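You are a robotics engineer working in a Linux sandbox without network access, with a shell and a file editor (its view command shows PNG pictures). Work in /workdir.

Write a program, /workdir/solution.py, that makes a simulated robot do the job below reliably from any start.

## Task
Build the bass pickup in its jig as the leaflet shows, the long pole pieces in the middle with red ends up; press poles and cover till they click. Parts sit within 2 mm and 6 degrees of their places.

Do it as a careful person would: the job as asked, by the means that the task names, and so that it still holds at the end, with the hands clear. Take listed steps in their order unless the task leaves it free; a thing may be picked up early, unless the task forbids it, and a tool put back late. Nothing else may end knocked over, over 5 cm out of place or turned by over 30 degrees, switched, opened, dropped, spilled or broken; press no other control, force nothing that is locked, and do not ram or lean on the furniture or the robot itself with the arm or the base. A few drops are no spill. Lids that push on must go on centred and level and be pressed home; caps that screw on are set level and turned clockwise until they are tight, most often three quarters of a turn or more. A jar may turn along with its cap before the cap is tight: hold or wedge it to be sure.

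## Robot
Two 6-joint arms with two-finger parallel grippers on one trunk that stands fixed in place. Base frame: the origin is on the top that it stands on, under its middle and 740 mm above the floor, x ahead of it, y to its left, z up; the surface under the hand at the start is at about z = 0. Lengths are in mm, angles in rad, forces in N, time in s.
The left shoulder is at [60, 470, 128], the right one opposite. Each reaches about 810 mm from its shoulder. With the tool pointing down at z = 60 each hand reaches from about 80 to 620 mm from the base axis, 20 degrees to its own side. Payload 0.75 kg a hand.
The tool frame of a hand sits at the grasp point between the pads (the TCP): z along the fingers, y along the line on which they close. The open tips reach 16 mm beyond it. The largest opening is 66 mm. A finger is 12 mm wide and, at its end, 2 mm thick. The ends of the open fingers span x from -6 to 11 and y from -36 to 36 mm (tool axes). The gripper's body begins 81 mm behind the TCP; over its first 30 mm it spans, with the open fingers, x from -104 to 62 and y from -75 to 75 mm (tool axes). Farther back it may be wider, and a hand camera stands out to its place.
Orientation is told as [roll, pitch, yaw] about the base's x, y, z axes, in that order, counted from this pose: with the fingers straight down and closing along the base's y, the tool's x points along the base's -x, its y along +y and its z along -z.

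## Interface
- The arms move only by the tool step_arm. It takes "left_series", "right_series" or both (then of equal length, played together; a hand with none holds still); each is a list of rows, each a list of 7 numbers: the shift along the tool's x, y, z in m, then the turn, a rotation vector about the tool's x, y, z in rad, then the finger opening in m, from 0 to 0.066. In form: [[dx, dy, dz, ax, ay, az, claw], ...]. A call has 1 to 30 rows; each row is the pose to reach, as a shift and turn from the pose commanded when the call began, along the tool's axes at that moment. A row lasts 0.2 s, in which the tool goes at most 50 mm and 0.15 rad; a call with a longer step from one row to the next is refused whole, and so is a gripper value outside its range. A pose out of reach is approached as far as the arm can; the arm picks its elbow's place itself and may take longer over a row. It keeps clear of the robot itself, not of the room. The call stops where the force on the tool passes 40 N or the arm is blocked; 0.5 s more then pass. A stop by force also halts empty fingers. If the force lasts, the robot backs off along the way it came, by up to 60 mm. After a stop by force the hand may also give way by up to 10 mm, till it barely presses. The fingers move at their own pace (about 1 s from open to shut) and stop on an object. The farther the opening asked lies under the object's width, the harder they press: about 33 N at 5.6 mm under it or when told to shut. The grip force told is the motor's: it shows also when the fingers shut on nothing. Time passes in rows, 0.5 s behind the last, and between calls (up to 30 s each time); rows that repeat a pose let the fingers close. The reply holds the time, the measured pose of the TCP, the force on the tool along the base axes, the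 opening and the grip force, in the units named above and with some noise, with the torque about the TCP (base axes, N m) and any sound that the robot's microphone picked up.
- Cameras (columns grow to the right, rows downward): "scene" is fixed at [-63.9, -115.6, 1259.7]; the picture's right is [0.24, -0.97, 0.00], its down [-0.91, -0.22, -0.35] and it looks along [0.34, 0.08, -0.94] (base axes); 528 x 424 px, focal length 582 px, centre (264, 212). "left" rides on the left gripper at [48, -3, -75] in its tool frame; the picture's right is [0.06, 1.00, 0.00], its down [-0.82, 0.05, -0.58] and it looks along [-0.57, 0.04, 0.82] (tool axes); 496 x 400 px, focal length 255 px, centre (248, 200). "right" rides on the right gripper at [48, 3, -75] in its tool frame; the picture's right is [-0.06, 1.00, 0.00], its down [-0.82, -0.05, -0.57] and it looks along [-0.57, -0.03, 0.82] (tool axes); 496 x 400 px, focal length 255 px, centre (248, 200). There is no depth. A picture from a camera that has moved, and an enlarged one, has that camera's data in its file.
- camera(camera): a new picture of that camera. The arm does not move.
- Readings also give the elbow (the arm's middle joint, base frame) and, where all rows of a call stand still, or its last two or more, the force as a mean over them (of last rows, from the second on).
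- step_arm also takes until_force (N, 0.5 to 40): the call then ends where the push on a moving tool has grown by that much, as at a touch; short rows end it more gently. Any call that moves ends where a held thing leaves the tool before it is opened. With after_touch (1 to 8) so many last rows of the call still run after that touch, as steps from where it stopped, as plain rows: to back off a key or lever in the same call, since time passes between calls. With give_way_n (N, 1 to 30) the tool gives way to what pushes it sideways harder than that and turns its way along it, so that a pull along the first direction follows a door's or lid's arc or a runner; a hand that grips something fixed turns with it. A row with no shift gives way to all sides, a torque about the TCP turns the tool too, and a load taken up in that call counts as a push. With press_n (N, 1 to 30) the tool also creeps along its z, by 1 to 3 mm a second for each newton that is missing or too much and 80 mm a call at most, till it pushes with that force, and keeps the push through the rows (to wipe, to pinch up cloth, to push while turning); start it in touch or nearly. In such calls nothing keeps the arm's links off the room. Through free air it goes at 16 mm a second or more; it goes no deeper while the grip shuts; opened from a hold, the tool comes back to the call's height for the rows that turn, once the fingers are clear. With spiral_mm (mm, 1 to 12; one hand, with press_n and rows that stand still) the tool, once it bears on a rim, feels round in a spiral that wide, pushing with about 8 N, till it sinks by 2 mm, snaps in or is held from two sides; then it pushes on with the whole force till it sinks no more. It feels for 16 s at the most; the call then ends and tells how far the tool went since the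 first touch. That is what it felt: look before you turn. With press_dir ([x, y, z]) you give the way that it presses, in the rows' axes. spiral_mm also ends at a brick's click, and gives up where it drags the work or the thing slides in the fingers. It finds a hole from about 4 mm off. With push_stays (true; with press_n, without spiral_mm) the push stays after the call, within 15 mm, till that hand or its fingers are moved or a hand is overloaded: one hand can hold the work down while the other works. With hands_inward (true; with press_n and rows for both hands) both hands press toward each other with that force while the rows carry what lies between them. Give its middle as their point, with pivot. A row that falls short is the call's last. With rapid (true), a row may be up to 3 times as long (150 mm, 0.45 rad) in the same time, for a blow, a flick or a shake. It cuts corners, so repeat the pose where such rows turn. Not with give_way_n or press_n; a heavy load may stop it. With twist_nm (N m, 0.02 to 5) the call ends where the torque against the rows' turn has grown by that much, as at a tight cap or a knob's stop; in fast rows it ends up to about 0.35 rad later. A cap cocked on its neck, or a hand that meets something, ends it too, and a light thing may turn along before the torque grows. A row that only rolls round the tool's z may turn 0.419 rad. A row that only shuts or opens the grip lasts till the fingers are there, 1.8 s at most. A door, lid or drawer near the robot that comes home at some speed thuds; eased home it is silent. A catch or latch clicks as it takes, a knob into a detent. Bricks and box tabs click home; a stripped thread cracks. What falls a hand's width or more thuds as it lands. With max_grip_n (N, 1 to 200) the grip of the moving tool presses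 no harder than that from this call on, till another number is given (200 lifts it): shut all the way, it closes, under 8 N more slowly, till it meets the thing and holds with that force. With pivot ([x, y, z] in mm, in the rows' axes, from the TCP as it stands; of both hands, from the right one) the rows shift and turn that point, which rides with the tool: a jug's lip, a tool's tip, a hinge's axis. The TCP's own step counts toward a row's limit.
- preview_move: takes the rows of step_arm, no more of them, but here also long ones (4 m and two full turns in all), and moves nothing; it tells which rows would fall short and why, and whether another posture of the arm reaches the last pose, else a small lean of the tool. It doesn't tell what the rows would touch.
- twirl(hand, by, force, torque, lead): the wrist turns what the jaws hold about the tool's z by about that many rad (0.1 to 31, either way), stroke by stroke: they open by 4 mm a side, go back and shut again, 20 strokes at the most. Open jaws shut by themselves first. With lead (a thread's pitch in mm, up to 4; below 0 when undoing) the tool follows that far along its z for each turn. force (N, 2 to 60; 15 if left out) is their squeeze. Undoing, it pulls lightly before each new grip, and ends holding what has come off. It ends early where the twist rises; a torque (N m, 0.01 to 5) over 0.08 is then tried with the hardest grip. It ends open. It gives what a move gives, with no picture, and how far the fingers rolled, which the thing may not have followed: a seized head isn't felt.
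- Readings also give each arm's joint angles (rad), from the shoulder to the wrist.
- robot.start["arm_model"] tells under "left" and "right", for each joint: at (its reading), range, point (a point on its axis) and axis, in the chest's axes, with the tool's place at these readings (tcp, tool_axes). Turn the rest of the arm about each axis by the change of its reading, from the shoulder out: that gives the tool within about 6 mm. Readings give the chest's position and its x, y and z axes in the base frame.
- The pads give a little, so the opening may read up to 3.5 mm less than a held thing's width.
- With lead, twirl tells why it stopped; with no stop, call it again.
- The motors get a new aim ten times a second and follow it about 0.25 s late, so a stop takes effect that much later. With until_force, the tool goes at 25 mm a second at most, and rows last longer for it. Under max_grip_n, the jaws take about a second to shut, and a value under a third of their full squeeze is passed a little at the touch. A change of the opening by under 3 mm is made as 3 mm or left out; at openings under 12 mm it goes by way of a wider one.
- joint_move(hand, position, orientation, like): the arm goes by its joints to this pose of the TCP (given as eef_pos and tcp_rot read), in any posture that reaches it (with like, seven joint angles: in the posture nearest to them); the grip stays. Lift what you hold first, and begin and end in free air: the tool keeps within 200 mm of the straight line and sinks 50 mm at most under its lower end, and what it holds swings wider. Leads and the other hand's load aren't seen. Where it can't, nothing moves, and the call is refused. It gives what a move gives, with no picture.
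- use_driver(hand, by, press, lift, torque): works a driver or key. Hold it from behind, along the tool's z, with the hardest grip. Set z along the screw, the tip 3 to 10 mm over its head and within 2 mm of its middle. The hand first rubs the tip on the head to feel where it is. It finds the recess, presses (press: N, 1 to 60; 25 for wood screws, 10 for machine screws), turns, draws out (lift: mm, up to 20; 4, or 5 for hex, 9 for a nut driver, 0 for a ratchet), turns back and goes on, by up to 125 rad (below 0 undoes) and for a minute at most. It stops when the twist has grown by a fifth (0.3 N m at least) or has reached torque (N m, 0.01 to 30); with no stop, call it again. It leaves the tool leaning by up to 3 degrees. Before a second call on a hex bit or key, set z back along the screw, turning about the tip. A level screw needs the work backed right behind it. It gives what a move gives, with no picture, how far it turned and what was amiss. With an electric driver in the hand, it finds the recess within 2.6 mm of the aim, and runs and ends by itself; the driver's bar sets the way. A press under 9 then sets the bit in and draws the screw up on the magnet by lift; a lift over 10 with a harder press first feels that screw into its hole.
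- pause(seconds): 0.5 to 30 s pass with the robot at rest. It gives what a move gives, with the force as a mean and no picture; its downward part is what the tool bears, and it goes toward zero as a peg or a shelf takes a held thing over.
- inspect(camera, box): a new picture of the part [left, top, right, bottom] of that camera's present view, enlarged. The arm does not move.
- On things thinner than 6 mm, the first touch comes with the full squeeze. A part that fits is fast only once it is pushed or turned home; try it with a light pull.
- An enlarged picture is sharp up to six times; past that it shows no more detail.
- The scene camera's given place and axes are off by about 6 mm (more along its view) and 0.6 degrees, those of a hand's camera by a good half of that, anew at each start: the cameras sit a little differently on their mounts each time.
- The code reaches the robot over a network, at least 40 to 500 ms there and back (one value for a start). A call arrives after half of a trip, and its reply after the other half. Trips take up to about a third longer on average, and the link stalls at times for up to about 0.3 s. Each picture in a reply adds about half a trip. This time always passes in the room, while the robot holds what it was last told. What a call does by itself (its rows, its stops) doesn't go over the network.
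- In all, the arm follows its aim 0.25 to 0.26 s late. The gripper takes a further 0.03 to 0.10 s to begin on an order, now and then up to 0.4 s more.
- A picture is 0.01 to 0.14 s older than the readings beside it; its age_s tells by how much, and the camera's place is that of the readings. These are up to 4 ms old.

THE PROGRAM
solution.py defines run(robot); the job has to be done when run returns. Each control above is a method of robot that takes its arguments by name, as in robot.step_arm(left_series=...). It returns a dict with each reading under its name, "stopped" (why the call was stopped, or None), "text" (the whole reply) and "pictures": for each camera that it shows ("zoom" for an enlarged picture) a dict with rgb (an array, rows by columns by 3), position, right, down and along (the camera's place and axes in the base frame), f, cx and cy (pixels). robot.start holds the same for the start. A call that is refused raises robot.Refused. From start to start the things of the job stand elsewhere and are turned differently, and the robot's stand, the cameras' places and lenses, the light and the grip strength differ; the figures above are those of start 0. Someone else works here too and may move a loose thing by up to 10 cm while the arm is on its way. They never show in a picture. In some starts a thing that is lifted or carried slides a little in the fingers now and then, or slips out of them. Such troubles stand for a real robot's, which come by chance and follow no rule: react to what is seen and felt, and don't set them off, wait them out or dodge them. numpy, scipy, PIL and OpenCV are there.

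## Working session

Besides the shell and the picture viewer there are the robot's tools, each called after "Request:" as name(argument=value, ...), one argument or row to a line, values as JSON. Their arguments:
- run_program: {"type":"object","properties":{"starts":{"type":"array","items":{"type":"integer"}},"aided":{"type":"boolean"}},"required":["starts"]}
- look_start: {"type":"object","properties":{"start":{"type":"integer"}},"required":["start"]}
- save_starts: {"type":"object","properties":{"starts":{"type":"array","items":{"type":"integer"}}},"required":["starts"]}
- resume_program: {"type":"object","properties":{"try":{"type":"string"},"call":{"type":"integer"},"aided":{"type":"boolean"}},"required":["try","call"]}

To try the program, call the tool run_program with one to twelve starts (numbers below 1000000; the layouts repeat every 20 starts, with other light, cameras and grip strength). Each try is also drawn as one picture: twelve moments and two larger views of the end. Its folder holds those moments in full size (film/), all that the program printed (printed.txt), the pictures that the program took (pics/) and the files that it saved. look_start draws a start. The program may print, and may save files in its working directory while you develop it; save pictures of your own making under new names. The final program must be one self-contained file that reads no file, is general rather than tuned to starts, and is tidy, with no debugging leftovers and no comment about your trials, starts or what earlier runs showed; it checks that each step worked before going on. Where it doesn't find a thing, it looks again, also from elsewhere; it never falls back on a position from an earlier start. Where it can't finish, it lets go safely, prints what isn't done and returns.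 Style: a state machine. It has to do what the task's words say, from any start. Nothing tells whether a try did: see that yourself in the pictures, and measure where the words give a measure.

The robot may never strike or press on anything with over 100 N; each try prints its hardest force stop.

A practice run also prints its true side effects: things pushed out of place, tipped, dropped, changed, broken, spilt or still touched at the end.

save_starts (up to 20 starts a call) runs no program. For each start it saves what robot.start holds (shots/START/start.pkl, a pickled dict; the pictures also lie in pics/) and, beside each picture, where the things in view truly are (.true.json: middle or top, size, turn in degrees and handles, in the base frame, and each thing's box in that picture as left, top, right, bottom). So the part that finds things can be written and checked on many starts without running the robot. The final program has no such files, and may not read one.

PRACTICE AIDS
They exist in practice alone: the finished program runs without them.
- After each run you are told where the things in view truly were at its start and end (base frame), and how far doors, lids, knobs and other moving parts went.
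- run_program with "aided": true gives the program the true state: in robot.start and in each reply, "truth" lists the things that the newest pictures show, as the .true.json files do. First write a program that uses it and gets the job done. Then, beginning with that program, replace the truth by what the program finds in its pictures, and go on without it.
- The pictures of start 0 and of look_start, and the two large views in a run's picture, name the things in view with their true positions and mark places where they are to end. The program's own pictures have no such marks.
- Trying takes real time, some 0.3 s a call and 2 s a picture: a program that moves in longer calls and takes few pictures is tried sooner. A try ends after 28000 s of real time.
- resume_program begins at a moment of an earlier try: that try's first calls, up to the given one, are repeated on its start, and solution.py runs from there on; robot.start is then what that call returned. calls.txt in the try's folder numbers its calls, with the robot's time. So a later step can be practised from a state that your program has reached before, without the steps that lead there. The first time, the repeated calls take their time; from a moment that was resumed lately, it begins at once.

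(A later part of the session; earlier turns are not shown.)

```bash
cd /workdir && cat src/a_math.py src/b_vision.py
```

```text
"""Builds the bass pickup in its jig: long poles, short poles, coils, cover.

The arms' readings are off by millimetres and degrees, so every step is aimed
with the hand cameras: known edges (baseplate, mat grid, parts, fingertips) are
fitted to enlarged pictures.  Lengths are in mm, in the robot's base frame.
"""
import re
from copy import copy
from itertools import product

import cv2
import numpy as np
from scipy.spatial.transform import Rotation

UP = np.array([0.0, 0.0, 1.0])
DOWN_POSE = np.diag([-1.0, 1.0, -1.0])

# The kit.  Heights are over the table; the plate's frame has y along its length.
MAT_Z, JIG_Z, FLOOR_Z, PLATE_Z = 12.0, 26.0, 28.0, 32.5
GRID, GRID_PHASE = 20.0, 14.0
HOLE_R, POLE_R, FOOT_R, CHAMFER, CAP = 4.97, 4.74, 3.8, 1.19, 3.76
ROWS, PITCH, PITCHES = (-12.5, 12.5), 19.0, (-28.5, -9.5, 9.5, 28.5)
HOLES = [(x, y) for x in ROWS for y in PITCHES]
# What the board is made up of, from the top down: middle, half size, height.
CLAMPS, JIG = ((0, 0), (26, 66), PLATE_Z), ((0, 0), (44, 74), JIG_Z)
RACK, MAT = ((35, 173), (65, 65), 22.0), ((20, 0), (140, 260), MAT_Z)
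BLOCKS = (CLAMPS, JIG, RACK, MAT)
LEAFLET = (192.0, 0.65)  # Its foot's x, and how it leans back.
SURVEY = [(30, 180), (0, 0), (100, -110), (-100, -170), (110, 60), (10, -200), (-100, 60), (-90, 220),
          (130, 200), (-10, -310), (-190, -160), (0, 310), (-190, 80), (-190, -310), (120, -280)]
YARD = [(-80, 200), (-80, 140), (-80, 80), (-80, 0), (100, 40), (100, -60), (0, -140), (-60, -200), (80, -180)]
# Where a pole is aimed at its first and further tries: across, and toward the hand.
AIMS = [(0, 0.6), (0, 1.1), (0, 0.2), (0.6, 0.6), (-0.6, 0.6), (0, -0.4)]

# Colour directions in which an edge is sought.
LIGHT = np.array([0.33, 0.34, 0.33])
YELLOW = np.array([0.5, 0.5, -1.0])
RED = np.array([1.0, -0.7, -0.3])

# Outline of a fingertip in the tool's axes, y counted from its inner face.
FINGER = np.array([[10.0, 7.69, 3.0], [7.35, 1.59, 16.67], [7.55, -0.03, 16.05],
                   [-2.35, -0.1, 15.95], [-9.69, 1.94, -4.0]])
TIP = np.array([2.6, 0.0, 16.0])
PALM = np.array([[x, y, -81.0] for x in (-104, 62) for y in (-75, -35, 0, 35, 75)])
FREE_VIEW = np.array([-0.22, 0.0, 0.975])
OPEN = 66.0
POLE_GRIP = 13.5
LEANS = (-0.56, 1.06)  # How far the tool can lean close over the mat.
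UPRIGHT = 0.3
SAG = 3.0
FREE_LAG = 15.0
STIFFNESS = np.array([280, 280, 450, 100, 100, 100]) * 1e3  # N mm to the rad
RISING = np.array([0, 0.022, 0.007, -0.002, 0.005, 0])  # How far the joints trail as the tool rises.
SHOULDER_PLAY = 0.012
BENT_ELBOW = 0.2
STEERING = 0.65
SHOW = False  # dbg


def turn(vector):
    return Rotation.from_rotvec(np.array(vector, float)).as_matrix()


def turn_of(matrix):
    return Rotation.from_matrix(matrix).as_rotvec()


def orthonormal(matrix):
    u, _, v = np.linalg.svd(np.array(matrix, float))
    return u @ v


def unit(vector):
    vector = np.asarray(vector, float)
    return vector / np.maximum(np.linalg.norm(vector, axis=-1, keepdims=True), 1e-12)


def wrap(angle, period=2 * np.pi):
    return (angle + period / 2) % period - period / 2


def heading(vector):
    return float(np.arctan2(vector[1], vector[0]))


def tool_axes(yaw, lean=0.0):
    """Fingers down, the camera looking toward yaw, the tips leaning that way too."""
    return turn(yaw * UP) @ turn([0, -lean, 0]) @ DOWN_POSE


class Pose:
    """A rigid placement: axes R and origin p."""

    def __init__(self, R=None, p=(0, 0, 0)):
        self.R = np.eye(3) if R is None else np.array(R, float)
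        self.p = np.array(p, float)

    def __call__(self, points):
        return np.asarray(points, float) @ self.R.T + self.p

    def __matmul__(self, other):
        return Pose(self.R @ other.R, self(other.p))

    def inverse(self):
        return Pose(self.R.T, -self.R.T @ self.p)

    def shifted(self, shift):
        return Pose(self.R, self.p + shift)

    @property
    def yaw(self):
        return heading(self.R[:, 0])

    @property
    def tilt(self):
        return float(np.arccos(np.clip(self.R[2, 2], -1, 1)))


def level(yaw, p):
    return Pose(turn(yaw * UP), p)


def about(point, vector):
    """A turn about a point."""
    R = turn(vector)
    return Pose(R, point - R @ point)
class View:
    """A picture with the best known pose of its camera."""

    def __init__(self, picture, pose=None):
        self.rgb = np.asarray(picture["rgb"])[..., :3].astype(np.float32)
        self.soft = cv2.GaussianBlur(self.rgb, (0, 0), 1.0)
        self.f = float(picture["f"])
        self.centre = np.array([picture["cx"], picture["cy"]], float) - 0.5
        self.size = np.array(self.rgb.shape[1::-1])
        self.pose = pose or given_pose(picture)
        self.hidden = np.zeros(self.rgb.shape[:2], np.uint8)

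    def project(self, points):
        x = (np.asarray(points, float) - self.pose.p) @ self.pose.R
        return self.f * x[..., :2] / np.maximum(x[..., 2:], 1.0) + self.centre

    def rays(self, pixels):
        pixels = np.asarray(pixels, float)
        x = np.concatenate([(pixels - self.centre) / self.f, np.ones_like(pixels[..., :1])], -1)
        return unit(x @ self.pose.R.T)

    def on_plane(self, pixels, z):
        rays = self.rays(pixels)
        return self.pose.p + rays * (z - self.pose.p[2]) / np.minimum(rays[..., 2:], -1e-3)

    def scale(self, point):
        """Pixels to the mm at that point."""
        return self.f / max(float((point - self.pose.p) @ self.pose.R[:, 2]), 1.0)

    def sample(self, image, pixels, how=cv2.INTER_LINEAR):
        flat = np.clip(np.asarray(pixels, np.float32).reshape(-1, 2), -1e4, 1e4)
        count, width = len(flat), 512
        flat = np.vstack([flat, np.zeros((-count % width or width, 2), np.float32)])
        out = cv2.remap(image, flat.reshape(-1, width, 2), None, how,
                        borderMode=cv2.BORDER_REPLICATE)
        out = out.reshape(len(flat), -1)[:count]
        return out.reshape(np.shape(pixels)[:-1] + image.shape[2:])

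    def sees(self, pixels, margin=3):
        inside = np.all((pixels > margin) & (pixels < self.size - 1 - margin), -1)
        return inside & (self.sample(self.hidden, pixels, cv2.INTER_NEAREST) == 0)

    def hide(self, points, grow=3):
        """Marks the outline of a convex thing as hiding what lies behind it."""
        hull = cv2.convexHull(np.clip(self.project(points), -5e3, 5e3).astype(np.int32))
        cv2.fillConvexPoly(self.hidden, hull, 1)
        if grow:
            cv2.polylines(self.hidden, [hull], True, 1, 2 * int(grow))

    def unmasked(self):
        view = copy(self)
        view.hidden = np.zeros_like(self.hidden)
        return view

    def from_above(self, centre, half, res):
        """The level plane through centre as a map; also where it is seen, and its places."""
        x = centre[0] + np.arange(-half[0], half[0], 1 / res)
        y = centre[1] + np.arange(-half[1], half[1], 1 / res)
        places = np.stack(np.broadcast_arrays(x[None], y[:, None], centre[2]), -1)
        pixels = self.project(places)
        blur = 0.4 * self.scale(np.asarray(centre, float)) / res
        image = cv2.GaussianBlur(self.rgb, (0, 0), float(np.clip(blur, 0.5, 4)))
        return self.sample(image, pixels), self.sees(pixels, 1), places


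def given_pose(picture):
    axes = np.array([picture["right"], picture["down"], picture["along"]], float).T
    return Pose(orthonormal(axes), picture["position"])


def tint(rgb, direction):
    """How far the colour lies that way, whatever the brightness."""
    return np.log(rgb + 10.0) @ direction


def blueness(rgb):
    return np.log(rgb[..., 2] + 10.0) - np.log(rgb[..., 0] + 10.0)


# An edge is an array of samples: place, direction along it, direction across it.

def line(a, b, across, step=2.0):
    a, b = np.array(a, float), np.array(b, float)
    n = max(2, int(np.linalg.norm(b - a) / step))
    places = a + (b - a) * ((np.arange(n) + 0.5) / n)[:, None]
    return np.hstack([places, np.tile(unit(b - a), (n, 1)), np.tile(across, (n, 1))])


def circle(centre, radius, n=24, middle=0.0, span=2 * np.pi):
    a = middle + span * ((np.arange(n) + 0.5) / n - 0.5)
    out = np.stack([np.cos(a), np.sin(a), 0 * a], 1)
    return np.hstack([np.array(centre, float) + radius * out, np.cross(UP, out), out])


def rectangle(a, b, z, corner=1.5, step=2.0):
    sides = [line([s * a, corner - b, z], [s * a, b - corner, z], [s, 0, 0], step) for s in (1, -1)]
    ends = [line([corner - a, s * b, z], [a - corner, s * b, z], [0, s, 0], step) for s in (1, -1)]
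    return np.vstack(sides + ends)


def facing(edge, eye):
    """Cosine between each sample's outward direction and the level way to the eye."""
    return np.sum(unit((eye - edge[:, :3]) * [1, 1, 0]) * edge[:, 6:], 1)


def placed(edge, pose):
    return np.hstack([pose(edge[:, :3]), edge[:, 3:6] @ pose.R.T, edge[:, 6:] @ pose.R.T])


def profiles(view, edge, reach):
    """Colours across each sample of an edge, reach pixels to either side."""
    pixels = view.project(edge[:, :3])
    along = unit(view.project(edge[:, :3] + 0.1 * edge[:, 3:6]) - pixels)
    across = np.stack([-along[:, 1], along[:, 0]], 1)
    outward = view.project(edge[:, :3] + 0.1 * edge[:, 6:]) - pixels
    across *= np.where(np.sum(across * outward, 1) < 0, -1, 1)[:, None]
    row = pixels[:, None] + np.arange(-reach, reach + 1.0)[None, :, None] * across[:, None]
    colours = sum(view.sample(view.soft, row + k * along[:, None]) for k in (-2, 0, 2)) / 3
    return pixels, across, colours


def find_edge(view, edge, colour, reach):
    """Seeks each sample's edge nearby; gives its pixel, normal and strength (0: none).

    colour is the way the colour changes outward, "any" or "grid" (a light line on blue).
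    """
    pixels, across, colours = profiles(view, edge, reach + 4)
    light = colours @ LIGHT
    if isinstance(colour, str) and colour == "grid":
        score = light[:, 3:-3] - np.maximum(light[:, :-6], light[:, 6:])
        score = score * (blueness(colours).min(1) > 0.1)[:, None]
    else:
        change = (colours[:, 4:-2] - colours[:, 2:-4]) / 2
        score = np.linalg.norm(change, axis=2) / 1.7 if isinstance(colour, str) else change @ colour
    steps = np.arange(-reach - 1, reach + 2.0)
    relative = score / (light[:, 3:-3] + 25)
    peak = (score[:, 1:-1] >= score[:, :-2]) & (score[:, 1:-1] >= score[:, 2:])
    near = 1 - 0.5 * (steps[1:-1] / (reach + 1)) ** 2
    k = np.argmax(relative[:, 1:-1] * peak * near, 1) + 1
    i = np.arange(len(k))
    a, b, c = score[i, k - 1], score[i, k], score[i, k + 1]
    offset = steps[k] + np.clip(0.5 * (a - c) / np.minimum(a - 2 * b + c, -1e-6), -0.5, 0.5)
    found = pixels + offset[:, None] * across
    good = peak[i, k - 1] & (relative[i, k] > 0.012) & (b > 0.9) & view.sees(found)
    return found, across, np.where(good, relative[i, k], 0.0)


def fit(views, model, pose, loose, reach, pivot=None, within=1.2):
    """Moves a model's pose till its edges lie on those of the views.

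    model(eye) lists (edge, colour) in its own frame as seen from eye.  loose is the
    doubt in the pose: three turns and three shifts, in the model's axes, about pivot.
    reach is how far edges are sought at first, in mm.  Gives the pose and, for each
    edge, how many of its samples were met within so many pixels and how many were in sight.
    """
    pivot = np.zeros(3) if pivot is None else np.asarray(pivot, float)
    prior = np.diag(1 / np.asarray(loose, float) ** 2)
    start, x = pose, np.zeros(6)
    models = [model(pose.inverse()(view.pose.p)) for view in views]
    scales = [view.scale(pose(pivot)) for view in views]
    rounds = 2 + max(0, int(np.ceil(np.log(max(reach * max(scales), 2) / 2) / np.log(1.6))))
    for k in range(rounds):
        marks = []
        for view, edges, scale in zip(views, models, scales):
            pixels = int(max(2, round(reach * scale / 1.6 ** k)))
            for number, (edge, colour) in enumerate(edges):
                edge = edge[view.sees(view.project(pose(edge[:, :3])))]
                if len(edge):
                    found = find_edge(view, placed(edge, pose), colour, pixels)
                    marks.append((view, number, edge[:, :3], *found, pixels))
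        for _ in range(4):
            H, g = prior.copy(), -prior @ x
            for view, _, points, found, across, strength, pixels in marks:
                miss = np.sum((found - view.project(pose(points))) * across, 1)
                cam = (pose(points) - view.pose.p) @ view.pose.R
                depth = np.maximum(cam[:, 2:], 1.0)
                slope = np.hstack([across, -np.sum(across * cam[:, :2], 1)[:, None] / depth])
                slope = view.f / depth * slope @ view.pose.R.T @ start.R
                J = np.hstack([np.cross((points - pivot) @ turn(x[:3]).T, slope), slope])
                spread = max(0.5, pixels / 4)
                w = np.minimum(strength / 0.04, 1) / (1 + (miss / spread) ** 2) / (2 * spread) ** 2
                H += J.T @ (J * w[:, None])
                g += J.T @ (w * miss)
            x += np.linalg.solve(H, g)
            pose = start @ Pose(turn(x[:3]), pivot + x[3:] - turn(x[:3]) @ pivot)
    tally = np.zeros((len(models[0]), 2), int)
    for view, number, points, found, across, strength, _ in marks:
        miss = np.sum((found - view.project(pose(points))) * across, 1)
        tally[number] += [np.sum((strength > 0) & (np.abs(miss) < within)), len(points)]
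    return pose, tally


def at_poses(poses, points):
    return np.einsum("nij,mj->nmi", [pose.R for pose in poses], points) + [pose.p[None] for pose in poses]


def contrast(a, b):
    return np.minimum(np.linalg.norm(a - b, axis=-1) / ((a + b) @ LIGHT / 2 + 25), 0.25)


def clearness(view, edges, poses, width):
    """For each of many poses, how clearly the colour changes across the edges."""
    edge = np.vstack([edge[::2] for edge, _ in edges])
    pixels = view.project(at_poses(poses, edge[:, :3]))
    along = unit(view.project(at_poses(poses, edge[:, :3] + 0.1 * edge[:, 3:6])) - pixels)
    across = width * along[..., ::-1] * [-1, 1]
    change = contrast(view.sample(view.soft, pixels + across), view.sample(view.soft, pixels - across))
    return np.where(view.sees(pixels), change, 0.08).mean(1)


def likeliest(view, edges, poses):
    return poses[int(np.argmax(clearness(view, edges, poses, 2.0)))]


def share(tally):
    met, sought = np.reshape(tally, (-1, 2)).sum(0)
    return met / max(sought, 1)


def match(image, seen, paint, half, res, count=1, step=6):
    """Best matches of a painted pattern in a map: (score, row, column, yaw) each."""
    image = np.where(seen, image, np.median(image[seen])).astype(np.float32)
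    n = int(np.hypot(*half) * res) + 1
    image = cv2.copyMakeBorder(image, n, n, n, n, cv2.BORDER_REPLICATE)
    y, x = np.mgrid[-n:n + 1, -n:n + 1] / res
    best, yaws = np.full(seen.shape, -1.0), np.zeros(seen.shape)
    for yaw in np.radians(np.arange(0, 180, step)):
        u, v = x * np.cos(yaw) + y * np.sin(yaw), y * np.cos(yaw) - x * np.sin(yaw)
        inside = ((np.abs(u) < half[0]) & (np.abs(v) < half[1])).astype(np.float32)
        pattern = cv2.GaussianBlur(paint(u, v).astype(np.float32), (0, 0), 1.2 * res)
        pattern = (pattern - pattern[inside > 0].mean()) * inside
        total, squares, product = (cv2.matchTemplate(a, b, cv2.TM_CCORR) for a, b in (
            (image, inside), (image * image, inside), (image, pattern)))
        spread = np.maximum(squares - total ** 2 / inside.sum(), 0) + 0.03 ** 2 * inside.sum()
        score = product / np.sqrt(spread * np.sum(pattern ** 2))
        yaws[score > best] = yaw
        best = np.maximum(best, score)
    best[~seen] = -1
    found = []
    for _ in range(count):
        row, column = np.unravel_index(np.argmax(best), best.shape)
        found.append((float(best[row, column]), row, column, yaws[row, column]))
        cv2.circle(best, (int(column), int(row)), int(min(half) * res * 1.2), -1, -1)
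    return found


def spots(u, v, places, radius):
    return np.any([np.hypot(u - x, v - y) < radius for x, y in places], 0)


def box(u, v, a, b):
    return (np.abs(u) < a) & (np.abs(v) < b)
```

```bash
cd /workdir && cat src/c_parts.py
```

```text
def finger_edges(gap):
    outer, corner, near, far, root = FINGER
    edges = []
    for s in (1, -1):
        side = lambda point: (point + [0, gap / 2, 0]) * [1, s, 1]
        edges += [line(side(outer), side(corner + 0.08 * (outer - corner)), UP, 0.7),
                  line(side(near + 0.08 * (far - near)), side(far + 0.08 * (near - far)),
                       [0, -s, 0], 0.7),
                  line(side(far + 0.08 * (root - far)), side(root), [0, -s, 0], 1.0)]
    return np.vstack(edges)


def finger_bodies(gap):
    """Points whose hull covers each finger as its own camera sees it."""
    outer, corner, near, far, root = FINGER
    points = np.vstack([FINGER, corner + 3 * (outer - corner), far + 3.2 * (root - far),
                        [[14, 60, -24], [-20, 60, -45], [14, 38, -6]]])
    return [(points + [0, gap / 2, 0]) * [1, s, 1] for s in (1, -1)]


def camera_error(view, gap):
    """What moves the hand camera from its given to its true place; the view is in tool axes."""
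    edge = finger_edges(gap)
    light = np.log(view.soft @ LIGHT + 10).astype(np.float32)
    steps = np.meshgrid(np.arange(-12, 12.1, 0.6), np.arange(-12, 12.1, 0.6), np.arange(-14, 14.1, 1.4))
    shifts = np.stack(steps, -1).reshape(-1, 1, 3) @ view.pose.R.T
    outer, inner = (view.sample(light, view.project(edge[::4, :3] + s * edge[::4, 6:] + shifts))
                    for s in (0.7, -0.7))
    shift = shifts[np.argmax(np.clip(outer - inner, -0.3, 0.3).mean(1)), 0]
    pose, tally = fit([view], lambda eye: [(edge, LIGHT)], Pose(p=shift), [0.008] * 3 + [5] * 3, 1.0, TIP)
    return pose.inverse(), share(tally)


def paint_plate(u, v):
    brass = (box(u, v, 28, 48) & ~box(u, v, 25, 45)) | (box(u, v, 12, 58) & ~box(u, v, 25, 45))
    return 1.0 * (brass | spots(u, v, HOLES, 4.6)) - 0.8 * ~box(u, v, 44, 74)


def plate_edges(eye, empty=HOLES):
    top, foot = rectangle(24.92, 44.9, PLATE_Z), rectangle(24.92, 44.9, FLOOR_Z)
    near = facing(top, eye) > 0
    sides = np.vstack([top[~near], foot[near]])
    rims = [np.zeros((0, 9))]
    for x, y in empty:
        rim, floor = circle([x, y, PLATE_Z], HOLE_R), circle([x, y, FLOOR_Z], HOLE_R)
        if eye[2] - PLATE_Z > 0.62 * np.hypot(eye[0] - x, eye[1] - y):
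            rims += [rim[facing(rim, eye) > 0.45], floor[facing(floor, eye) < -0.6]]
    return [(sides, YELLOW), (np.vstack(rims), -YELLOW)]


def grid_lines(axis, around, half):
    """The mat's lines that cross one axis of the plate's frame, near a point."""
    edges = []
    first = np.ceil((around[axis] - half - GRID_PHASE) / GRID) * GRID + GRID_PHASE
    for at in np.arange(first, around[axis] + half, GRID):
        ends = np.full((2, 3), MAT_Z)
        ends[:, axis], ends[:, 1 - axis] = at, around[1 - axis] + np.array([-half, half])
        edge = line(*ends, np.eye(3)[axis], 4.0)
        edges.append(edge[np.abs(wrap(edge[:, 1 - axis] - GRID_PHASE, GRID)) > 2])
    return np.vstack(edges)


def on_mat(view, edge, pose):
    """The samples of an edge that show in blue surroundings."""
    pixels = view.project(pose(edge[:, :3]))
    blue = cv2.erode((blueness(view.soft) > 0.12).astype(np.uint8), np.ones((7, 7), np.uint8))
    return edge[view.sees(pixels) & (view.sample(blue, pixels, cv2.INTER_NEAREST) > 0)]


def grid_phase(view, board, around, half=70.0):
    """Where the mat's lines lie in the board's axes as this view tells."""
    steps = np.arange(-half, half, 0.5)
    points = np.stack(np.broadcast_arrays(around[0] + steps[None], around[1] + steps[:, None], MAT_Z), -1)
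    pixels = view.project(board(points))
    colours = view.sample(view.soft, pixels)
    blue = ((blueness(colours) > 0.12) & view.sees(pixels)).astype(np.uint8)
    blue = cv2.erode(blue, np.ones((13, 13), np.uint8))
    light = np.log(colours @ LIGHT + 10).astype(np.float32)
    ridges = np.clip(light - cv2.blur(light, (11, 11)), 0, 0.1) * blue
    phase = []
    for axis in (0, 1):
        folded = ridges.sum(axis).reshape(-1, int(2 * GRID)).sum(0)
        folded = folded / (blue.sum(axis).reshape(-1, int(2 * GRID)).sum(0) + 50)
        folded = sum(np.roll(folded, k) for k in range(-2, 3))
        phase.append((around[axis] - half + 0.5 * np.argmax(folded)) % GRID)
    return np.array(phase)


def fit_board(view, board, landmarks, around, half, tilt, reach, least=0.2):
    """The board's pose as the baseplate and the mat round a point tell it, or None."""
    grid = [(on_mat(view, grid_lines(axis, around, half), board), "grid") for axis in (0, 1)]
    pose, tally = fit([view], lambda eye: landmarks(eye) + grid, board, [tilt] * 3 + [4, 4, 6], reach, around)
    plate = tally[:-2].sum(0)
    both_ways = all(share([plate, lines]) > 0.5 and plate[0] + lines[0] > 24 for lines in tally[-2:])
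    good = both_ways and share(tally) > 0.6 and (plate[1] < 80 or share(plate) > least)
    if not good: print(' no fix', tally.tolist(), note())  # dbg
    return pose if good else None


def track_board(view, board, landmarks):
    """The board's pose, from a guess that is off by less than half a square of the mat, or None."""
    spot = view.size * [0.5, 0.3]
    around = board.inverse()(view.on_plane(spot if view.rays(spot)[2] < -0.5 else spot * [1, 0], MAT_Z))
    pose = fit_board(view, board, landmarks, around, 130, 0.03, 3.0)
    if pose is None:
        guess = board @ Pose(p=[*wrap(grid_phase(view, board, around) - GRID_PHASE, GRID), 0])
        pose = fit_board(view, guess, landmarks, around, 130, 0.03, 4.5)
    close = pose is not None and np.abs(board.inverse()(pose(around)) - around)[:2].max() < GRID / 2
    return pose if close else None


def find_board(view, around, landmarks):
    """The board's pose, with its baseplate anywhere near a place, or None."""
    res, middle = 0.7, PLATE_Z * UP
    image, seen, places = view.from_above([around[0], around[1], PLATE_Z - 2], (200, 260), res)
    if seen.sum() < 5000:
        return None
    for score, row, column, yaw in match(tint(image, YELLOW), seen, paint_plate, (50, 80), res, 2):
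        if score > 0.35:
            pose = level(wrap(yaw, np.pi), places[row, column] * [1, 1, 0])
            pose = fit([view], landmarks, pose, [0.05] * 3 + [8, 8, 15], 4.0, middle)[0]
            for half in (85, 150):
                pose = pose and fit_board(view, pose, landmarks, middle, half, 0.08, 3.5, 0.5)
            if pose is not None:
                return pose
    return None


class Pole:
    """A pole piece.  Its origin is under its foot, z along it."""

    width, half, stroke, zoom = 2 * POLE_R, (POLE_R, POLE_R), PLATE_Z - FLOOR_Z, 4.5
    clearances, entry, usual_spot = (8.0, 4.5, 2.0), (2.2, 3.2), (30, 180)

    def __init__(self, name, height, flat, red, bloom):
        """bloom is how much nearer than it is its bright end makes it look."""
        self.name, self.height, self.flat, self.red, self.bloom = name, height, flat, red, bloom
        self.top = height * UP
        self.body = np.vstack([circle(z * UP, POLE_R, 12)[:, :3] for z in (0, height)])

    def end(self, z, outward, eye):
        """The near and the far rim of one end, as far as an eye sees them."""
        slope = outward * (eye[2] - z) / max(np.hypot(*eye[:2]), 1e-3)
        flat = self.flat if outward > 0 else FOOT_R
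        rim = (z * UP, flat) if slope > -0.7 else ((z - outward * CHAMFER) * UP, POLE_R)
        far = circle(z * UP, flat, 16, heading(eye) + np.pi, 1.7 if slope < 1.2 else 3.4)
        return circle(*rim, 22, heading(eye), 2.4), far if slope > 0.3 else far[:0]

    def edges(self, eye, lowest=0.0):
        """What an eye sees of it from that height up: its top, collar, sides and foot."""
        toward, away = heading(eye), max(np.hypot(*eye[:2]), 1e-3)
        near, far = self.end(self.height, 1, eye)
        collar = circle(self.top - (CAP if self.red else CHAMFER) * UP, POLE_R - 0.03, 24, toward, 2.4)
        collar[:, 6:] = 0.3 * collar[:, 6:] - UP
        outs = [turn((toward + s * np.arccos(min(POLE_R / away, 1.0))) * UP)[:, 0] for s in (1, -1)]
        sides = [line(POLE_R * out + (lowest + 2) * UP, POLE_R * out + self.top - 4 * UP, out, 0.7)
                 for out in outs]
        foot = np.vstack(self.end(0.0, -1, eye))
        if eye[2] < 0.4 * away + self.height:
            foot = np.vstack([foot, circle(CHAMFER * UP, POLE_R - 0.03, 12, toward, 2.4)])
            caps = [line(*(POLE_R * out + self.top - z * UP for z in (CAP, CHAMFER)), out, 0.16) for out in outs]
            collar = np.vstack([collar] + caps * self.red)
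        return [(near, "any"), (far, "any"), (collar, -RED if self.red else "any"),
                (np.vstack(sides), "any"), (foot[:0] if lowest else foot, "any")]

    def fitted(self, view, guess, loose, reach, lowest=0.0):
        pose, tally = fit([view], lambda eye: self.edges(eye, lowest), guess, loose, reach, self.top)
        if loose[-1] > 1:
            pose = pose.shifted(self.bloom * unit(pose(self.top) - view.pose.p))
        return pose, tally

    def in_hand(self, view, start, closing, rock=0.2, lowest=0.0):
        """Its pose between the fingers, or None.  There it can only slide and rock."""
        eye, axis = start.inverse()(view.pose.p), start.R.T @ closing
        ray = unit(eye - self.top)
        rocked = [about(self.top, a * axis) for a in np.arange(-rock, rock + 0.01, 0.025)]
        best, met = None, 0.0
        for depth in (0, -4, 4):
            tries = [start @ pose.shifted(b * np.cross(axis, ray) + c * axis + depth * ray) for pose in rocked
                     for b in np.arange(-4 - 8 * rock, 4 + 8 * rock, 0.35) for c in (-0.7, 0, 0.7)]
            pose = likeliest(view, self.edges(eye, lowest), tries)
            pose, tally = self.fitted(view, pose, [0.03, 0.03, 1e-4, 3, 3, 3], 0.6, lowest)
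            if share(tally) < 0.7: print('  held tally', depth, tally.tolist(), note())  # dbg
            if share(tally) > met and (share(tally[:2]) > 0.7 if lowest else tally[-1, 0] >= 8):
                best, met = pose, share(tally)
            if met > 0.85:
                break
        return best if met > (0.7 if lowest else 0.65) else None

    def upright(self, view, foot, doubt, lowest, loose):
        """How well it fits, and its pose, upright with its foot near a place.  loose: in tilt, aside, in height."""
        steps = np.arange(-doubt, doubt + 0.1, 0.35)
        tries = [Pose(p=foot + [x, y, 0]) for x in steps for y in steps]
        pose = likeliest(view, self.edges(view.pose.p - foot, lowest), tries)
        tilt, aside, up = loose
        pose, tally = self.fitted(view, pose, [tilt, tilt, 1e-4, aside, aside, up], 0.6, lowest)
        if SHOW: print('  standing tally', tally.tolist(), note())  # dbg
        return share(tally[:3]) * (tally[:3, 0].sum() >= 30 and is_red(view, pose(self.top)) == self.red), pose

    def standing(self, view, base, doubt, rise=0.3):
        """Its pose where it stands near a place, or None.  A plain pole on its head shows a wider end."""
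        met, pose = self.upright(view, base, doubt, 10.0, (0.003, 2.0, rise))
        if not self.red and met < 0.8:
            upturned = Pole(self.name, self.height, FOOT_R, False, self.bloom)
            better, other = upturned.upright(view, base, doubt, 10.0, (0.003, 2.0, rise))
            if better > max(met + 0.15, 0.8):
                return other @ about(self.top / 2, [0, np.pi, 0])
        return pose if met > 0.7 else None

    def laid(self, middle, along, toward=UP):
        """Its pose when it lies with its top toward along."""
        across = unit(np.cross(along, toward))
        return Pose(np.array([np.cross(across, along), across, along]).T, middle - along * self.height / 2)

    def clearest(self, view, pose, shifts):
        """A score and the pose, at the one of some shifts at which it shows best."""
        tries = [pose.shifted(shift) for shift in shifts]
        scores = clearness(view, self.edges(pose.inverse()(view.pose.p)), tries, 0.7 * view.scale(pose.p))
        caps = view.sample(view.soft, view.project(at_poses(tries, [[POLE_R, 0, self.height - 2.2]])))
        scores += 0.05 * ((tint(caps[:, 0], RED) > 0.55) == self.red)
        return scores.max(), tries[np.argmax(scores)]

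    def lying(self, view, middle, doubt):
        """Its pose, lying or leaning with its middle near a point and at that height, or None."""
        shifts = [(x, y, 0) for x, y in product(np.arange(-doubt, doubt + 0.1, 1.2), repeat=2)]
        levels = [self.clearest(view, self.laid(middle, turn(yaw * UP)[:, 0], view.pose.p - middle), shifts)
                  for yaw in np.arange(0, np.pi * (1 + self.red), 0.12)]
        fits = [self.pitched(view, flat, most)
                for _, flat in sorted(levels, key=lambda scored: -scored[0])[:5] for most in (0.0, 1.0)]
        met, pose = max(fits, key=lambda fitted: fitted[0] - 0.1 * min(4 * abs(fitted[1].R[2, 2]), 1))
        along = unit(pose.R[:, 2] * [1, 1, abs(pose.R[2, 2]) > 0.25])
        along = along if self.red or along[2] >= 0 else -along
        return self.laid(view.on_plane(view.project(pose(self.top / 2)), middle[2]), along) if met > 0.7 else None

    def pitched(self, view, flat, most):
        """How well it fits, and its pose, pitched that much at most along the line of a level pose."""
        shifts = [a * flat.R[:, 2] + b * flat.R[:, 1] for a in np.arange(-7, 7.1, 0.5) for b in (0, -0.6, 0.6)]
        pose = max((self.clearest(view, flat @ about(self.top / 2, [0, pitch, 0]), shifts)
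                    for pitch in np.arange(-most, most + 0.01, 0.1)), key=lambda scored: scored[0])[1]
        for reach in (0.7 + 0.8 * most, 0.7):
            pose, tally = fit([view], self.edges, pose, [0.15, 0.01 + 0.09 * most, 1e-4, 0.4, 3, 3], reach,
                              self.top / 2, 0.4 * view.scale(pose.p))
        heights = (-2, 2.5, self.height / 2, self.height - 2.2, self.height + 2 - 4 * self.red)
        reds = [is_red(view, pose([POLE_R, 0, z])) for z in heights]
        if SHOW: print('  lying tally', tally.tolist(), reds, round(np.degrees(pose.tilt)), note())  # dbg
        clear = min(share(tally[k]) for k in (0, 3, 4)) > 0.55 and reds == [False] * 3 + [self.red] * 2
        return share(tally) * clear, pose

    def near(self, view, guess):
        """Its pose where it rests near a guess, or None.  A lying plain pole doesn't show which end is its top."""
        middle = guess(self.top / 2)
        doubt = 0.19 * view.size[0] / view.scale(middle)
        if on_end(guess):
            return self.standing(view, middle - self.top / 2, doubt, 3.0)
        pose = self.lying(view, middle, doubt + 1)
        if pose is None or self.red or pose.R[:, 2] @ guess.R[:, 2] > 0:
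            return pose
        return self.laid(pose(self.top / 2), -pose.R[:, 2])

    def sightings(self, view, board, around):
        """Places at which something like it shows in a wide view, the nearest to a point first."""
        points = [first_ground(board.inverse(), view, pixel, POLE_R) for pixel in small_things(view, self.red)]
        points = [board(point) for point in points if point[0] < LEAFLET[0]]
        return sorted(points, key=lambda point: np.linalg.norm(point - around))[:12]

    def close_up(self, hand, board, point):
        """Its pose, standing or lying, in an enlarged picture of a sighting, or None."""
        view = hand.look(point, 6)
        pixel = view.project(point)
        for height, without in product((self.height - 1, self.height / 2), (RACK, None)):
            spot = first_ground(board.inverse(), view, pixel, height, without)
            pose = self.standing(view, board(spot) - height * UP, 4.5)
            if pose is not None:
                return pose
        pose = self.lying(view, point, 13.2)
        if pose is None:
            return None
        middle = pose(self.top / 2)
        ends = [(pose(z * UP), np.hypot(*pose.R[:2, 2]) * POLE_R) for z in (2, self.height / 2, self.height - 2)]
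        rise = max(first_ground(board.inverse(), view, view.project(end), above)[2] - end[2] for end, above in ends)
        return pose.shifted(view.on_plane(view.project(middle), middle[2] + rise) - middle)

    def in_place(self, view, home):
        """Its pose at or over its place in the jig, or None."""
        for rise in (0.0, self.stroke):
            met, pose = self.upright(view, home(rise * UP), 1.5, 12.0, (0.02, 2.0, 2.0))
            if met > 0.7:
                return pose
        return None


class Slab:
    """A coil or the cover: a block with holes.  Its origin is under its middle, y along it."""

    clearances, zoom = (5.0, 3.0, 1.5), 1.0

    def __init__(self, name, size, corner, lip, holes, hole_r, light, stroke, entry, bite, usual_spot):
        self.name, self.corner, self.lip, self.holes, self.hole_r = name, corner, lip, holes, hole_r
        self.light, self.stroke, self.entry, self.bite = light, stroke, entry, bite
        self.usual_spot = usual_spot
        self.width, self.length, self.height = size
        self.half, self.top = (self.width / 2, self.length / 2), self.height * UP
        self.body = np.array([[x, y, z] for x in (0.5, -0.5) for y in (0.5, -0.5) for z in (0, 1)]) * size

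    def edges(self, eye):
        """The far side of its top, its near side, and the near rims of its holes."""
        top, lower = (rectangle(*self.half, self.height - z, self.corner, 1.0) for z in (0, self.lip))
        near = facing(top, eye) > 0
        rims = np.vstack([circle([x, y, self.height], self.hole_r) for x, y in self.holes])
        sides = np.vstack([lower[near]] + [top[near]] * (self.lip > 5))
        return [(top[~near], "any"), (sides, "any"), (rims[facing(rims, eye) > -0.2], "any")]

    def outline(self, u, v):
        return box(v, u, *self.half)

    def paint(self, u, v):
        return self.outline(u, v) & ~spots(v, u, self.holes, self.hole_r)

    def fitted(self, view, guess, loose, reaches=()):
        """Its pose from a guess, or None.  The near side, with its many edges, is fitted last."""
        for reach in reaches:
            guess = fit([view], lambda eye: self.edges(eye)[::2], guess, loose, reach, self.top)[0]
        guess = self.likeliest(view, [guess @ Pose(p=[0, y, 0]) for y in (0, PITCH, -PITCH)])
        pose, tally = fit([view], self.edges, guess, loose, 1.2, self.top)
        if SHOW or share(tally) < 0.8: print('  slab tally', tally.tolist(), note())  # dbg
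        clear = share(tally[:2]) > 0.65 and share(tally[2]) > 0.7 and tally[::2, 0].min() >= 15
        return pose if clear else None

    def evenness(self, view, poses):
        """For each of many poses, how well its top shows as an even face with other colours all round."""
        rims = np.vstack([circle([x, y, self.height], self.hole_r, 10) for x, y in self.holes])
        edge = np.vstack([rectangle(*self.half, self.height, self.corner, 7.0), rims * np.repeat([1, 1, -1], 3)])
        pixels = view.project(at_poses(poses, np.vstack([edge[:, :3] + s * edge[:, 6:] for s in (1.6, -1.2, -3.4)])))
        outer, inner, deep = np.split(view.sample(view.soft, pixels), 3, axis=1)
        score = contrast(outer, inner) - contrast(inner, deep)
        return np.where(view.sees(pixels[:, :len(edge)]), score, 0.06).sum(1)

    def likeliest(self, view, poses):
        return poses[int(np.argmax(self.evenness(view, poses)))]

    def tumbled(self, view, guess):
        """Its pose where it rests askew on something, seen about where a level guess is, or None."""
        def edges(eye):
            bottom = rectangle(*self.half, 0.0, self.corner, 1.0)
            return self.edges(eye) + [(bottom[facing(bottom, eye) > 0.1], "any")]

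        middle, along = guess(self.top), guess.R[:, 1]
        ray, steps = unit(view.pose.p - middle), np.arange(-9, 9.1, 1.8)
        shifts = [guess.R @ [x, y + PITCH * k, 0] for x in steps for y in steps for k in (0, 1, -1)]
        starts = []
        for roll, pitch in product(np.arange(-0.75, 0.8, 0.25), (0, 0.3, -0.3)):
            turned = [about(middle, pitch * unit(np.cross(along, ray)) + yaw * ray) @ about(middle, roll * along) @ guess
                      for yaw in (0, 0.06, -0.06)]
            pose = self.likeliest(view, [pose.shifted(shift) for pose in turned for shift in shifts])
            starts.append(self.likeliest(view, [pose.shifted(depth * ray) for depth in np.arange(-24, 25, 6)]))
        fits = []
        for k in np.argsort(-self.evenness(view, starts))[:8]:
            pose = starts[k]
            for reach in (2.5, 1.2):
                pose, tally = fit([view], edges, pose, [0.2, 0.2, 0.1, 6, 6, 15], reach, self.top)
            if SHOW: print('  tumbled', tally.tolist(), pose.p, pose.R[:, 2])  # dbg
            fits.append((share(tally) * (min(share(tally[:2]), share(tally[2])) > 0.6), pose))
        met, pose = max(fits, key=lambda fitted: fitted[0])
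        return pose if met > 0.65 else None

    def in_hand(self, view, start, closing, rock=0.2):
        """Its pose between the fingers, or None.  There it can only slide and rock."""
        loose = [0.1, 0.004, 0.02, 1.5, 3, 3]
        tries = [start @ about(self.top, [a, 0, 0]).shifted([0, y, z]) for a in np.arange(-rock, rock + 0.01, 0.04)
                 for y in np.arange(-40 * rock, 40 * rock + 0.1, 1.0) for z in np.arange(-6, 6.1, 1.5)]
        return self.fitted(view, self.likeliest(view, tries), loose, [1.8]) or self.fitted(view, start, loose)

    def near(self, view, guess):
        """Its pose where it rests near a guess, or None."""
        roll, steps = 0.1 if self.lip > 5 else 0.03, np.arange(-15, 15.1, 1.5)
        for rock in ([0, 0], [0.2, 0], [-0.2, 0], [0, 2 * roll], [0, -2 * roll]):
            tries = [(guess @ about(self.top, [*rock, yaw])).shifted([x, y, 0])
                     for yaw in (0, 0.06, -0.06) for x in steps for y in steps]
            pose = self.fitted(view, self.likeliest(view, tries), [0.1, roll, 0.1, 6, 6, 6], (3.5, 2.2))
            if pose is not None:
                return pose
        return None

    def matches(self, view, middle, floor, half, count):
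        """Level poses on a floor at which its outline or its holes show, each with a score."""
        image, seen, places = view.from_above([*middle[:2], floor + self.height], half, 0.6)
        if seen.sum() < 3000:
            return []
        whole = (brightness(image), self.paint, 5) if self.light else (dullness(image), self.outline, 5)
        return [(score, level(yaw + np.pi / 2, places[row, column] - self.top))
                for shade, paint, margin in (whole, (brightness(image), self.paint, -4))
                for score, row, column, yaw in match(shade, seen, paint, np.add(self.half[::-1], margin), 0.6, count)]

    def sightings(self, view, board, around):
        """Level poses at which it shows in a wide view, on the mat or on the poles; the likeliest first."""
        found = self.matches(view, around, MAT_Z, (260, 260), 3) + self.matches(view, board.p, 45.0, (80, 100), 2)
        found = [(score, pose) for score, pose in found if score > 0.5 and board.inverse()(pose.p)[0] < LEAFLET[0]]
        return [pose for _, pose in sorted(found, key=lambda hit: np.hypot(*(hit[1].p - around)[:2]) / 400 - hit[0])]

    def close_up(self, hand, board, guess):
        """Its pose in an enlarged picture of a sighting, or None."""
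        view = hand.look(guess(self.top), 3.2)
        pose = self.near(view, guess) or self.tumbled(view, guess)
        return pose if pose is not None and -12 < pose.p[2] < 66 and pose.tilt < 0.9 else None

    def in_place(self, view, home):
        """Its pose at or over its place in the jig, or None.  The poles then fill its holes."""
        outline = lambda eye: [(self.edges(eye)[0][0], -LIGHT if self.light else LIGHT)]
        fits = [fit([view], outline, home.shifted(rise * UP), [0.03, 0.01, 0.005, 0.2, 0.2, 3], 1.2, self.top)
                for rise in np.arange(0, self.stroke + 2, 3.0)]
        pose, tally = max(fits, key=lambda fitted: share(fitted[1]))
        face = view.project(pose([[x * self.width, y, self.height] for x in (-0.36, 0.36) for y in (-19, 0, 19)]))
        light = np.median(brightness(view.sample(view.soft, face))) > np.median(brightness(view.soft))
        if SHOW or share(tally) < 0.7: print('  in place tally', [t[0].tolist() for _, t in fits], light, note())  # dbg
        return pose if share(tally) > 0.55 and tally[0, 0] > 50 and light == self.light else None


def brightness(rgb):
    return np.log(rgb @ LIGHT + 10).astype(np.float32)


def dullness(rgb):
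    """High where the colour is a dark neutral."""
    return np.exp(-((blueness(rgb) + 0.05) / 0.3) ** 2) * np.clip((170 - rgb @ LIGHT) / 50, 0, 1)


def is_red(view, point):
    return bool(tint(view.sample(view.soft, view.project(point)), RED) > 0.55)


def on_end(pose):
    return abs(pose.R[2, 2]) > np.cos(UPRIGHT)


def beside(block, points):
    """How far points of the board's frame are from a block, seen from above (inside: under 0)."""
    return np.max(np.abs(np.asarray(points)[..., :2] - block[0]) - block[1], -1)


def first_ground(to_board, view, pixel, above, without=None):
    """The point in the board's frame at which a pixel's ray is that far above what lies under it."""
    for block in BLOCKS:
        point = to_board(view.on_plane(pixel, block[2] + above))
        if block is not without and beside(block, point) < 0:
            return point
    return to_board(view.on_plane(pixel, above))


def patches(view, mask, least):
    """The pole-sized patches of a mask, no narrower than least: middle, pixels and surroundings of each."""
    scale = view.scale(view.on_plane(view.size * [0.5, 0.25], MAT_Z))
    square = lambda side: np.ones((side, side), np.uint8)
    mask = cv2.morphologyEx(np.uint8(mask & (view.hidden == 0)), cv2.MORPH_OPEN, square(int(least * scale) + 1))
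    count, labels, stats, middles = cv2.connectedComponentsWithStats(mask)
    for k in range(1, count):
        size = stats[k, 2:] / view.scale(view.on_plane(middles[k], MAT_Z)) ** np.array([1, 1, 2])
        if 4 * least < size[2] < 440 and size[:2].max() < 40 and view.rays(middles[k])[2] < -0.5:
            inside = np.uint8(labels == k)
            yield middles[k], inside > 0, cv2.dilate(inside, square(9)) > cv2.dilate(inside, square(5))


def small_things(view, red):
    """Pixels at which something small, either red or of steel, stands out from its surroundings."""
    colours = np.log(view.soft + 10)
    off = colours - cv2.medianBlur(np.uint8(45 * colours), 37) / 45
    odd = np.linalg.norm([0.8 * off @ LIGHT, 1.3 * off @ YELLOW, off @ RED], axis=0)
    masks = [(off @ RED > 0.5, 2.0)] if red else [(off @ LIGHT > 0.3, 3.0), (odd > 0.5, 4.0), (odd > 0.28, 4.0)]
    pixels = []
    for middle, inside, around in (patch for mask in masks for patch in patches(view, *mask)):
        yellow, reddest = np.percentile(colours[inside] @ YELLOW, [20, 80]), np.percentile(colours[inside] @ RED, 90)
        steel = yellow[0] < 0.2 and yellow[1] > -0.15 and reddest < 0.65 and (off[inside] @ LIGHT).max() > -0.3
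        apart = np.percentile(np.linalg.norm(colours[around] - np.median(colours[inside], 0), axis=1), 10) > 0.16
        if apart and (reddest > 0.72 if red else steel) and all(np.hypot(*middle - other) > 10 for other in pixels):
            pixels.append(middle)
    return pixels


LONG = Pole("long pole", 26.0, flat=3.68, red=True, bloom=0.2)
SHORT = Pole("short pole", 22.0, flat=3.58, red=False, bloom=0.7)
COIL = Slab("coil", (23.85, 85.2, 12.0), corner=5.0, lip=1.1, holes=[(0.0, y) for y in PITCHES], hole_r=5.03,
            light=True, stroke=21.5, entry=(7.0, 12.5), bite=6.5, usual_spot=(100, -110))
COVER = Slab("cover", (56.0, 96.0, 19.0), corner=1.5, lip=19.0, holes=HOLES, hole_r=5.17,
             light=False, stroke=16.5, entry=(9.0, 14.5), bite=11.0, usual_spot=(-100, -170))

# The leaflet's steps: each part with its place in the baseplate's frame.
PLAN = ([(LONG, (x, y, FLOOR_Z)) for y in (-9.5, 9.5) for x in ROWS[::-1]]
        + [(SHORT, (x, y, FLOOR_Z)) for y in (-28.5, 28.5) for x in ROWS[::-1]]
        + [(COIL, (x, 0.0, PLATE_Z)) for x in ROWS[::-1]] + [(COVER, (0.0, 0.0, FLOOR_Z))])
```

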